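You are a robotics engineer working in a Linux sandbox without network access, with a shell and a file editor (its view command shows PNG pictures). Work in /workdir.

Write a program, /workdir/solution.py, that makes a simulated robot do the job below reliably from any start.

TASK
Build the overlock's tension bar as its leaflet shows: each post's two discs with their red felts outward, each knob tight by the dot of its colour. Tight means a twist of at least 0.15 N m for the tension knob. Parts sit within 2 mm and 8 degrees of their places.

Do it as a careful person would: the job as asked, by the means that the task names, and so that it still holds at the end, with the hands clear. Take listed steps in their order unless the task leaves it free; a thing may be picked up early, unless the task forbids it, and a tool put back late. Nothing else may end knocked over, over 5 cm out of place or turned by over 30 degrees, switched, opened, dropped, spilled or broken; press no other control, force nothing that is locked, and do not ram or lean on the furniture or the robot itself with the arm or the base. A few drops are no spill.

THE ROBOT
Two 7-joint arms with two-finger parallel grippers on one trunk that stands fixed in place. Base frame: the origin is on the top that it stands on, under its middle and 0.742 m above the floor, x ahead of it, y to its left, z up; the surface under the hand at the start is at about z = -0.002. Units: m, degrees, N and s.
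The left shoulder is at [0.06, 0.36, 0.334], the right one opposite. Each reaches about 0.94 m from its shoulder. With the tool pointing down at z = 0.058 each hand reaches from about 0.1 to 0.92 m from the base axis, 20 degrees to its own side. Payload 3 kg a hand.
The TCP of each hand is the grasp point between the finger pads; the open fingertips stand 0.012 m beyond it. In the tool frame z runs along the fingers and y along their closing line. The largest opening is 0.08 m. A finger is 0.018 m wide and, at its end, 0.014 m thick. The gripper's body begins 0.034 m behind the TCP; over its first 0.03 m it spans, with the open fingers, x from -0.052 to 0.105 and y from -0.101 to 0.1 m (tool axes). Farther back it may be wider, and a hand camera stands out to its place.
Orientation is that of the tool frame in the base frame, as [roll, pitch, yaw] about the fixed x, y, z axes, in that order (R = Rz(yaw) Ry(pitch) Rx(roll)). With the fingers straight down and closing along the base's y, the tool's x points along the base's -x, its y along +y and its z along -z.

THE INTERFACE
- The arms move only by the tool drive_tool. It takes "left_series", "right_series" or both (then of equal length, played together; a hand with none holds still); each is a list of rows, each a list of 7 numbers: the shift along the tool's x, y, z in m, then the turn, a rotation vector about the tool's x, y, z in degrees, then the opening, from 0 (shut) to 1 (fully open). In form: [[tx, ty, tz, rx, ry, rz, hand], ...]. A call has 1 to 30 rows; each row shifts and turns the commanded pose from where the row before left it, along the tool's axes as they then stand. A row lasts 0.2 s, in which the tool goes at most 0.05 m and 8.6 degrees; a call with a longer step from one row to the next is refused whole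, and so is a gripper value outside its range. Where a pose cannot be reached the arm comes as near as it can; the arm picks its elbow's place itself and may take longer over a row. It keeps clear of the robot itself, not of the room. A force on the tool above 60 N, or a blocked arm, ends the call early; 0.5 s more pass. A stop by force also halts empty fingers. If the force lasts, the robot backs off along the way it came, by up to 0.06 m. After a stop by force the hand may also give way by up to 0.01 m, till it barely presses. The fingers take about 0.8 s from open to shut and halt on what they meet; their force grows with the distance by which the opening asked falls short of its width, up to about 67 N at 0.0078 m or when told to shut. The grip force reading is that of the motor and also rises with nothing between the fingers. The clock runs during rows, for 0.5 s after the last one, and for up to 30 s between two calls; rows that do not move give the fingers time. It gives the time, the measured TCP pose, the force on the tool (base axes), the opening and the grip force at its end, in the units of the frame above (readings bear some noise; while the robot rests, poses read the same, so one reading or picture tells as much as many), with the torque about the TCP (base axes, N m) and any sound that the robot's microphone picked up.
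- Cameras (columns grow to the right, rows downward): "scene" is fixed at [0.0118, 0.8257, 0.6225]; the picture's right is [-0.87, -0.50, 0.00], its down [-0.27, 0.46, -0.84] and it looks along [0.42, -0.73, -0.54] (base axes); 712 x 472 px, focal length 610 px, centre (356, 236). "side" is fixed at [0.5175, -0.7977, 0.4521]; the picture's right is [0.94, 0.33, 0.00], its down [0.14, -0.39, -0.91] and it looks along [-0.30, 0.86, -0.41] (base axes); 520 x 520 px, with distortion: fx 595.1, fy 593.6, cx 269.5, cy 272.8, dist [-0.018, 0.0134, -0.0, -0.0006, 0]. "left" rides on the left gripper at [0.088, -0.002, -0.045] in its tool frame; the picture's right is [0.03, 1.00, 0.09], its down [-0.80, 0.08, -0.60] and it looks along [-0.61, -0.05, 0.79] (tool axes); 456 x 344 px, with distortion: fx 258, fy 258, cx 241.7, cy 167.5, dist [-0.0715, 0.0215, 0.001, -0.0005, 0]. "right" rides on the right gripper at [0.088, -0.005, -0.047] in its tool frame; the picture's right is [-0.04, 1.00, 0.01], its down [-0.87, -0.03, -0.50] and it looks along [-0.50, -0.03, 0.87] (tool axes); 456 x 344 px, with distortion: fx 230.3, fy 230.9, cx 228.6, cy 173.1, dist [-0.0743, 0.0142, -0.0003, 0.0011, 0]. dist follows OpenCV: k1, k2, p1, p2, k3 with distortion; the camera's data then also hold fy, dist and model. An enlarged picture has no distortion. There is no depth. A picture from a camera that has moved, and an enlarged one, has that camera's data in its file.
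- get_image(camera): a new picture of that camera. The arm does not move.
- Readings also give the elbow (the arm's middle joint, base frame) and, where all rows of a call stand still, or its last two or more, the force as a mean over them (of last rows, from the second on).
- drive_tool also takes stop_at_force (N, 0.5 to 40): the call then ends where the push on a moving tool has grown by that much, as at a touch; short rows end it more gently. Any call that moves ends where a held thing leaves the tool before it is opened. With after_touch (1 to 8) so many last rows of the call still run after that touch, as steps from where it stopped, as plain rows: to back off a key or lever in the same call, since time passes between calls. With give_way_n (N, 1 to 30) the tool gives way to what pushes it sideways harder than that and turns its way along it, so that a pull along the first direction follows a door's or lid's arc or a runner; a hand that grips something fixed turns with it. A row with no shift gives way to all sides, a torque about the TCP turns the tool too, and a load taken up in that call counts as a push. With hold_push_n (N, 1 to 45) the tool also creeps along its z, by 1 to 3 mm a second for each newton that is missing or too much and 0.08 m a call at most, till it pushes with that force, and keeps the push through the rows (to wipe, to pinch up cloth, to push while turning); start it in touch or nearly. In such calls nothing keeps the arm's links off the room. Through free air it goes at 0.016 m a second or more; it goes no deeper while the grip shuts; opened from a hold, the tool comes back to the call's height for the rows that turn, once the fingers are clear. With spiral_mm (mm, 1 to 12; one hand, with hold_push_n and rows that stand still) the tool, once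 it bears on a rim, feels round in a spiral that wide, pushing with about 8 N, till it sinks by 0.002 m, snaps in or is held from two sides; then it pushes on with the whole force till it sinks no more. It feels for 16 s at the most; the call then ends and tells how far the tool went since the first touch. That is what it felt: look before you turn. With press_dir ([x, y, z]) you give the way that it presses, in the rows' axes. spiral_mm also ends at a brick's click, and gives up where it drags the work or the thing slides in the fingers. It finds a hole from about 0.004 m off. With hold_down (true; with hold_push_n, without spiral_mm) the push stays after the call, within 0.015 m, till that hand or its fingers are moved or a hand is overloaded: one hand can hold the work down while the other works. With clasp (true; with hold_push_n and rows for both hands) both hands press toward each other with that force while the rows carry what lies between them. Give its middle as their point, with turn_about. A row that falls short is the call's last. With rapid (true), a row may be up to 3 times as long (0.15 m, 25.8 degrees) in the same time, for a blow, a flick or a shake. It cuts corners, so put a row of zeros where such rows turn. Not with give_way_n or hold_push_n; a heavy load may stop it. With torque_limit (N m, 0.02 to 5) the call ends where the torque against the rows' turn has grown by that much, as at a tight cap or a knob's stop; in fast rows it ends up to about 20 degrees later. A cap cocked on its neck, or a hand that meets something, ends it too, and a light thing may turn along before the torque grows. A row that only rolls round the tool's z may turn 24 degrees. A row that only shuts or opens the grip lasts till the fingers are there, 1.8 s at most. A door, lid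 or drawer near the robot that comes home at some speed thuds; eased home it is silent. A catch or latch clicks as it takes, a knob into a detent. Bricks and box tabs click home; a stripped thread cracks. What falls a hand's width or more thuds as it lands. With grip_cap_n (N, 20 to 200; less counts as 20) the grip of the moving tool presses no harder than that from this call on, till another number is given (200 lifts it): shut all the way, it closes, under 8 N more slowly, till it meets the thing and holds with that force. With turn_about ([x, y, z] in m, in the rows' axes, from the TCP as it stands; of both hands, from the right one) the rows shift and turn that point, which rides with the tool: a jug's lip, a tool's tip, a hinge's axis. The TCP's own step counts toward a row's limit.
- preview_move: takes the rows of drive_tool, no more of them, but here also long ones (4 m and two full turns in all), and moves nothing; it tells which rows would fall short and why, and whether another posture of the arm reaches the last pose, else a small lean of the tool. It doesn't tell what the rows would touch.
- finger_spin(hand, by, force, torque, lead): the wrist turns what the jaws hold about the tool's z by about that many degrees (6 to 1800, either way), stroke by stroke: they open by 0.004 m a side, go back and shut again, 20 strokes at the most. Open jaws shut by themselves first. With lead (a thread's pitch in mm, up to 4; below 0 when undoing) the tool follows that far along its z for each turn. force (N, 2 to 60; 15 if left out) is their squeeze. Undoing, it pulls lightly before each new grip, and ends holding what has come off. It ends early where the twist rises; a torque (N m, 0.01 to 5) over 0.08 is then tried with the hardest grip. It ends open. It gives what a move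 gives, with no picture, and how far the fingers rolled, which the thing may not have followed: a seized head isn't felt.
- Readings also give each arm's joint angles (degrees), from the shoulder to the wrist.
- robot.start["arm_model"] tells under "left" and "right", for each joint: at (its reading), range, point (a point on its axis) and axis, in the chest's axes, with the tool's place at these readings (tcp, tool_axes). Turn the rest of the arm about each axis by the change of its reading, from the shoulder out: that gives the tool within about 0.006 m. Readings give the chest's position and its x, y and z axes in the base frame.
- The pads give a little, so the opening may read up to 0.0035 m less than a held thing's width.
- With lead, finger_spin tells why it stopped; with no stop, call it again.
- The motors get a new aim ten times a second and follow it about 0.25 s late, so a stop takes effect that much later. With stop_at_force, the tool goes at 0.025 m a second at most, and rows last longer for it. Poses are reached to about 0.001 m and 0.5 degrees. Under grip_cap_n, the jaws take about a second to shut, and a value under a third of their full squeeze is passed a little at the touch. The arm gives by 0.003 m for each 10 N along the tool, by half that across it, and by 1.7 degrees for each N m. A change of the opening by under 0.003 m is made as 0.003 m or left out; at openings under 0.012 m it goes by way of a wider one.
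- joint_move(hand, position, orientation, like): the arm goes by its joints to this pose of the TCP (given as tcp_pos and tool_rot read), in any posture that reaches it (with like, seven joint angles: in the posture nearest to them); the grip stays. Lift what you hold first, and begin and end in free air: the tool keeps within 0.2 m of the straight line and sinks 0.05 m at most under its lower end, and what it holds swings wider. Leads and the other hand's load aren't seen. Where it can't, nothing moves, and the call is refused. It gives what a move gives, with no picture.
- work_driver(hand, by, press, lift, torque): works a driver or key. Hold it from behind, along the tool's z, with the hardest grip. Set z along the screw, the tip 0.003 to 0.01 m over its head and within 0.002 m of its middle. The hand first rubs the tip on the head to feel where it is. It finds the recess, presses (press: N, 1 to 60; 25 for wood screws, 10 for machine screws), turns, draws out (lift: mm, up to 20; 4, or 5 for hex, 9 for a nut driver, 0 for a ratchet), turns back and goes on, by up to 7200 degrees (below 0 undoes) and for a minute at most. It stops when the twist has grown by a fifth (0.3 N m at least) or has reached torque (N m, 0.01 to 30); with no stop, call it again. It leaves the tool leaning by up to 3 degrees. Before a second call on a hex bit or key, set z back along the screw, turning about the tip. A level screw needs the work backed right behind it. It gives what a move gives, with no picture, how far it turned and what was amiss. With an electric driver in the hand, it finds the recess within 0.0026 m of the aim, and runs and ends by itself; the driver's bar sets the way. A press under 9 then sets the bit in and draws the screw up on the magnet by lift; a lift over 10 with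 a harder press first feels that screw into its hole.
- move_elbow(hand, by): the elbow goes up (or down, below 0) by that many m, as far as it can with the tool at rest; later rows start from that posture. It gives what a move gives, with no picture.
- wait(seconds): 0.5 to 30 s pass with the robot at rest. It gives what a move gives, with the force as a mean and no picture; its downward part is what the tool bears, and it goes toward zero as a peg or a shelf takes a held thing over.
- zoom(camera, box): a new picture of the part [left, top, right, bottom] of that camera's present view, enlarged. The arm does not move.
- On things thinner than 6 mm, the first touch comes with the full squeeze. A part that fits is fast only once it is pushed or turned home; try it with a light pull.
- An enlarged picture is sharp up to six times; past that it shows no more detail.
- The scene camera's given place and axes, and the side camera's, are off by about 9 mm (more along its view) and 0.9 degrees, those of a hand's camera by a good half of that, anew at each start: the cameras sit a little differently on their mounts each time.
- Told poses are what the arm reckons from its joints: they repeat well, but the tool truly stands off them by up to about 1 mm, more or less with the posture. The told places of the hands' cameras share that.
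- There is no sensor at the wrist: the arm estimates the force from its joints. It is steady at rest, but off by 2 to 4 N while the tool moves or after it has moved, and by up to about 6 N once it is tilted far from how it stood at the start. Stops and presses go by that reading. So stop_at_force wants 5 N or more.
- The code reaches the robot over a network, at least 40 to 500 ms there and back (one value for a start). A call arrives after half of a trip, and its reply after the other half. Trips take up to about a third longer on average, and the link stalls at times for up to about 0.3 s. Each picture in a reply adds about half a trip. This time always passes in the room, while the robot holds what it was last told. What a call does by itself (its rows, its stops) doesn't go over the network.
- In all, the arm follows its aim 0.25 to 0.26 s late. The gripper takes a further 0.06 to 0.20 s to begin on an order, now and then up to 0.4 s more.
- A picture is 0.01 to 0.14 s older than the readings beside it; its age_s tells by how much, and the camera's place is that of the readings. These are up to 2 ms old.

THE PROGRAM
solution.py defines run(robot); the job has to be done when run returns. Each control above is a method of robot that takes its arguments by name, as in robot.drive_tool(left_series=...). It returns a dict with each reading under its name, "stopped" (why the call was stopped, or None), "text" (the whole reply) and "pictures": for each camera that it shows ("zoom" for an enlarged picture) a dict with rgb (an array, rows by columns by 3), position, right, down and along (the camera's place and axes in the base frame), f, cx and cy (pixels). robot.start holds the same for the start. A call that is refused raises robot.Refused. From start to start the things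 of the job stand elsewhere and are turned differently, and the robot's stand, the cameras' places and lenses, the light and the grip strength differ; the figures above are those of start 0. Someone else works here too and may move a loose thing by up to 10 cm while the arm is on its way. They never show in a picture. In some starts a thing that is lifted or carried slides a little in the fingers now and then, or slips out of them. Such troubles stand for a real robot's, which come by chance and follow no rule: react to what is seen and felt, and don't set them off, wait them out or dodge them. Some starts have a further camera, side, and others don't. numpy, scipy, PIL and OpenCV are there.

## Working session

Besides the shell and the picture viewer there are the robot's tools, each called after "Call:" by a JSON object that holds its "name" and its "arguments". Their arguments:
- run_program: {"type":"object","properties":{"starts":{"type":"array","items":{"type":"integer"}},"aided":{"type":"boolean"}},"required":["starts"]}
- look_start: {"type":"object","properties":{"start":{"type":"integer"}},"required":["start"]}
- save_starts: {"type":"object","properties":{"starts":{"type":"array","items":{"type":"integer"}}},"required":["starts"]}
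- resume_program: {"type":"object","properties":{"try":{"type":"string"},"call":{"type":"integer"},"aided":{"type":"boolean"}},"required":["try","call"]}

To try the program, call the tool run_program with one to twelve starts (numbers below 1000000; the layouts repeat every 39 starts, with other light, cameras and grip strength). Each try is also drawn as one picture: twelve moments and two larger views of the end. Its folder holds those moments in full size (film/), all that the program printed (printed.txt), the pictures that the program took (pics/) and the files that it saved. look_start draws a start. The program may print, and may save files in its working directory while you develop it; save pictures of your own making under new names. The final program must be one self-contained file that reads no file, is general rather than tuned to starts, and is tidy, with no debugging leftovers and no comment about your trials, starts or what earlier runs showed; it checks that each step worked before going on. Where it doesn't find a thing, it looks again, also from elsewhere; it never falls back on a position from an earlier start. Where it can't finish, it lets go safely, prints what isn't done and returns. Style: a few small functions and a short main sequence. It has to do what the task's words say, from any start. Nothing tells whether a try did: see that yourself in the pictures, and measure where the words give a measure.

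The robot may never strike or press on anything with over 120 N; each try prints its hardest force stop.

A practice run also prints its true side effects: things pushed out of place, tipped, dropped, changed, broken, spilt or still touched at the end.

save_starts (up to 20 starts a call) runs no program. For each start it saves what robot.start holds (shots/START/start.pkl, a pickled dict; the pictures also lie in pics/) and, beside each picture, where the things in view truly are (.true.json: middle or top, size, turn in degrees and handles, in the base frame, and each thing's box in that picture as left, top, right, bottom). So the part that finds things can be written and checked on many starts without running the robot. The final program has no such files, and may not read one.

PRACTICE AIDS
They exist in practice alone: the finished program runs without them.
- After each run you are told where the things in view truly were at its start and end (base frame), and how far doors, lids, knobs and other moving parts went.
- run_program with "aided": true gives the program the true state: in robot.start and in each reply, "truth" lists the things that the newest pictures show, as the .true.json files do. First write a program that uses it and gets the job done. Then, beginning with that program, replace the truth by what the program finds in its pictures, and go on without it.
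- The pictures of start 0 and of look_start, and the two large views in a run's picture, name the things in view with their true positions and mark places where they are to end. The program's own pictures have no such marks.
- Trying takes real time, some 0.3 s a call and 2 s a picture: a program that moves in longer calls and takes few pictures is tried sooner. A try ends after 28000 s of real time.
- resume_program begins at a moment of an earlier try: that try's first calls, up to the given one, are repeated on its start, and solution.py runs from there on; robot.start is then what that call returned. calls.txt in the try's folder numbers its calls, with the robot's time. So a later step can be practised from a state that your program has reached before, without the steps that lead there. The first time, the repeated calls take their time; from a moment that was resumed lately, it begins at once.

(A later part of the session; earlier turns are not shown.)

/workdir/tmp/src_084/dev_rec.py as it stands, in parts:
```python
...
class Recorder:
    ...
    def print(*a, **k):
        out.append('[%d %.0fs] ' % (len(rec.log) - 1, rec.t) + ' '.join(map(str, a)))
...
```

View /workdir/runs/084_start5059/film.png

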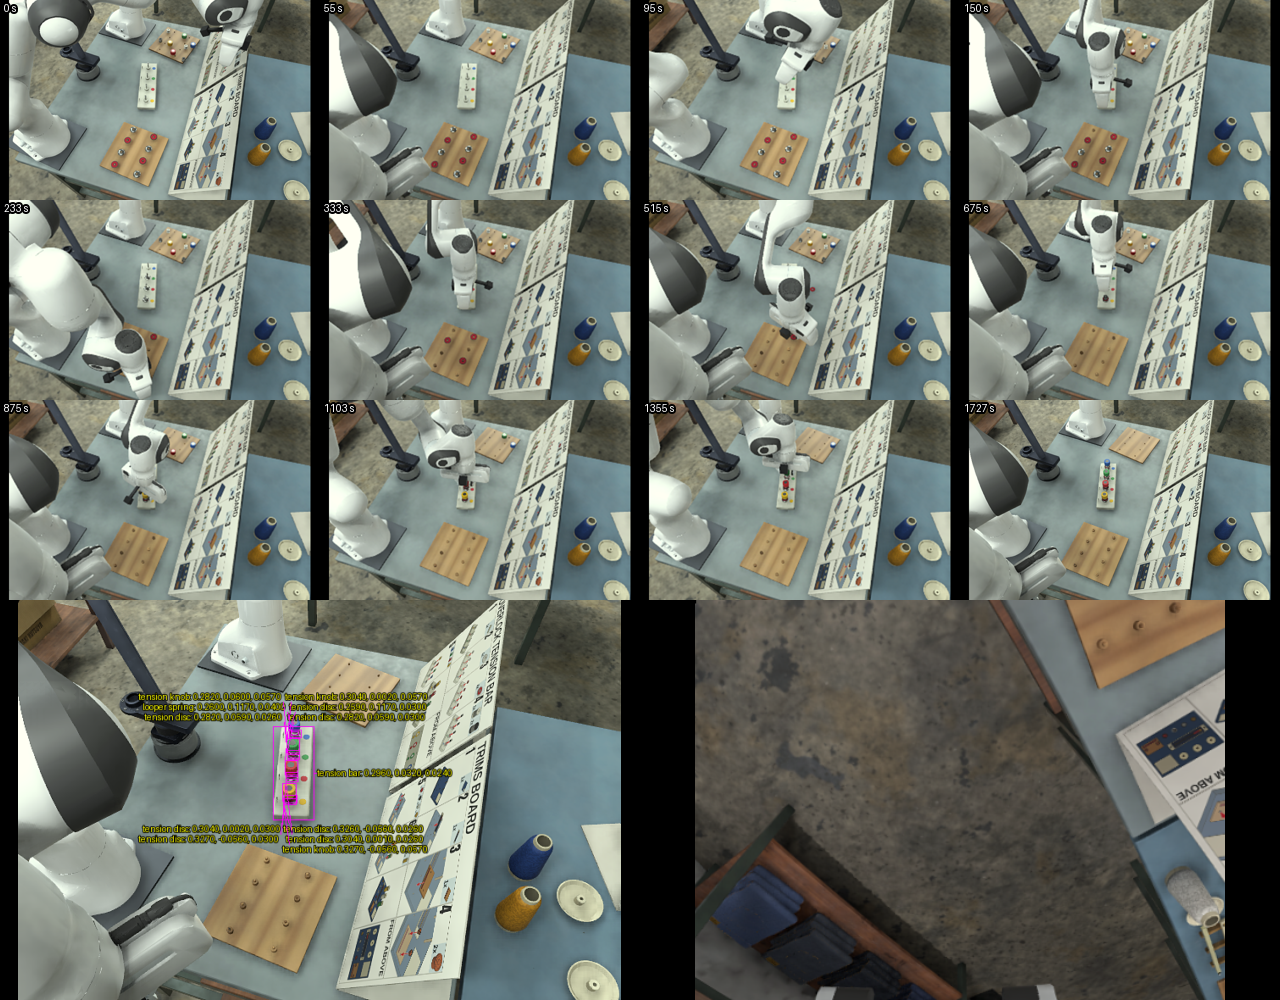

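```bash
cd /workdir; cmp solution.py tmp/final_v7.py && echo same; ls runs/084_start5059/pics | sed -n '1,8p'; python - <<'EOF'
import glob,cv2,numpy as np
d='runs/084_start5059'
fs=sorted(glob.glob(d+'/pics/*zoom*.png'),key=lambda f:int(f.split('/')[-1].split('_')[0]))
calls=[l.split() for l in open(d+'/calls.txt')]
zt=[float(c[1]) for c in calls if c[3]=='zoom']
print(len(fs),len(zt))
sel=[(f,t) for f,t in zip(fs,zt) if 225<t<530]
print(len(sel))
ims=[]
for f,t in sel:
    a=cv2.resize(cv2.imread(f),(160,120),interpolation=cv2.INTER_AREA)
    cv2.putText(a,"%s %ds"%(f.split('/')[-1].split('_')[0],t),(2,12),0,0.42,(0,255,255),1)
    ims.append(a)
n=11
while len(ims)%n: ims.append(ims[0]*0)
cv2.imwrite('tmp/b.png',np.vstack([np.hstack(ims[i:i+n]) for i in range(0,len(ims),n)]))
EOF
```

```text
same
000_left.json
000_left.png
000_right.json
000_right.png
000_scene.json
000_scene.png
000_side.json
000_side.png
353 353
74
```

View /workdir/tmp/b.png

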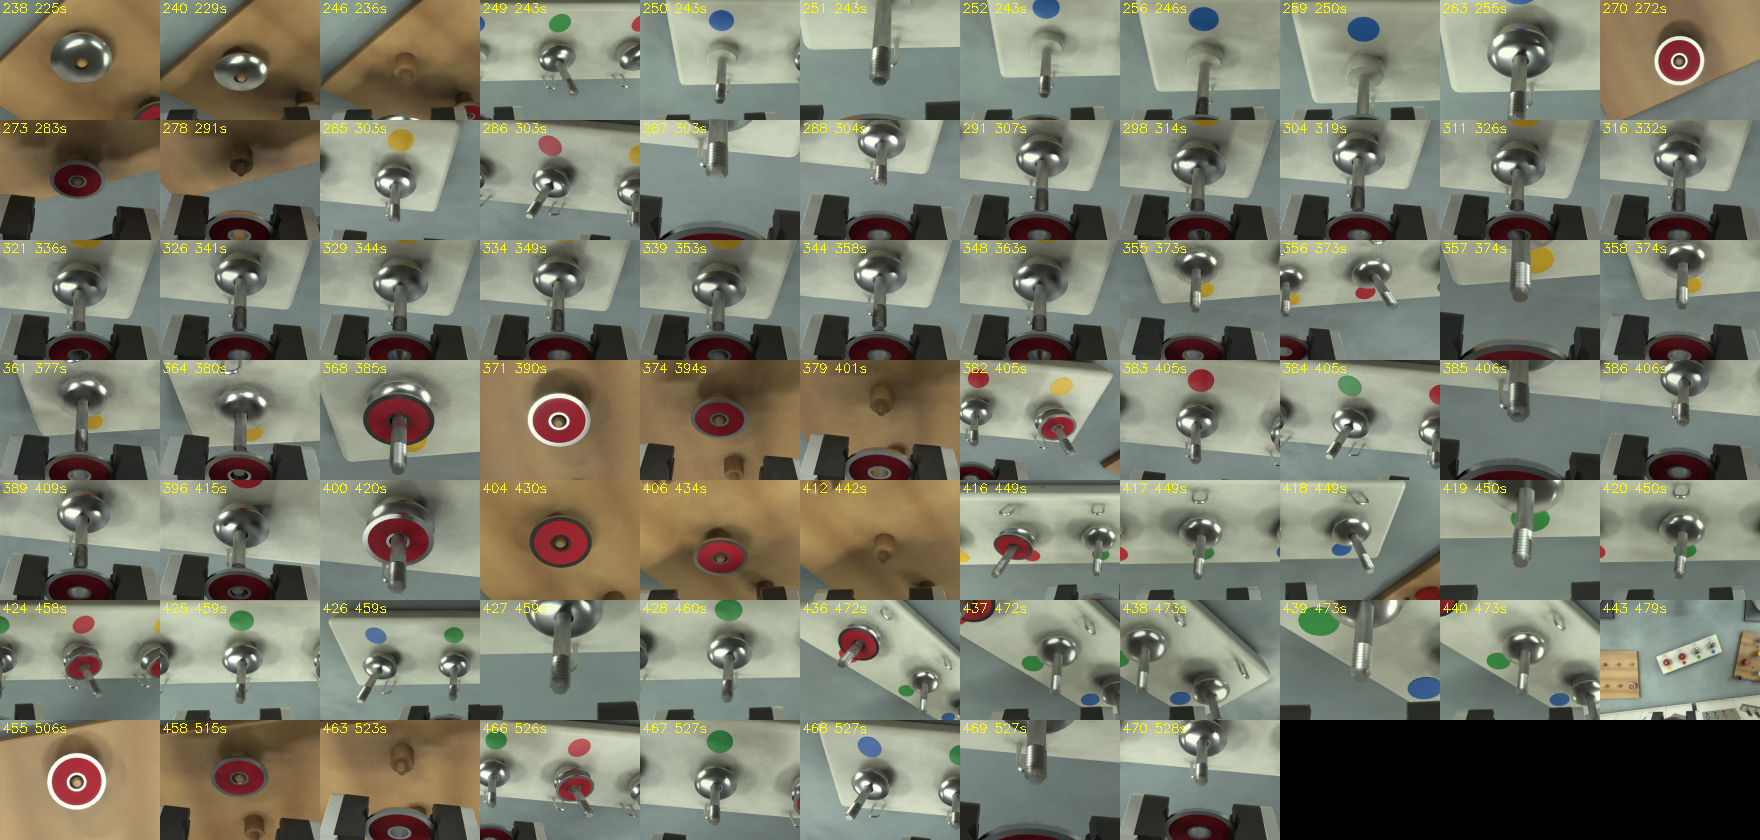

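```bash
cd /workdir; cmp solution.py tmp/final_v7.py && cmp solution.py runs/084_start5059/solution.py && echo same; grep -c -i -E "DEV|truth|open\(|pickle" solution.py; grep -l "Giving up" runs/084_*/printed.txt; python - <<'EOF'
import glob,cv2,numpy as np
d='runs/084_start5059'
fs=sorted(glob.glob(d+'/pics/*zoom*.png'),key=lambda f:int(f.split('/')[-1].split('_')[0]))
calls=[l.split() for l in open(d+'/calls.txt')]
zt=[float(c[1]) for c in calls if c[3]=='zoom']
ims=[]
for f,t in zip(fs,zt):
    if 527<t<600:
        a=cv2.resize(cv2.imread(f),(200,150),interpolation=cv2.INTER_AREA)
        cv2.putText(a,"%s %ds"%(f.split('/')[-1].split('_')[0],t),(2,12),0,0.42,(0,255,255),1)
        ims.append(a)
n=7
while len(ims)%n: ims.append(ims[0]*0)
cv2.imwrite('tmp/b.png',np.vstack([np.hstack(ims[i:i+n]) for i in range(0,len(ims),n)]))
EOF
```

```text
same
0
```

View /workdir/tmp/b.png

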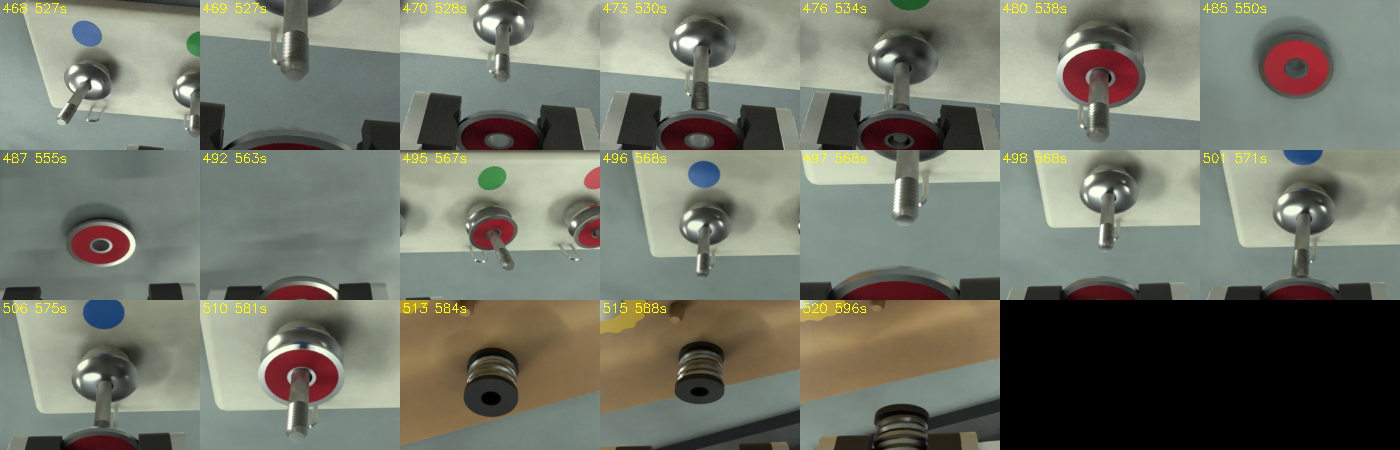

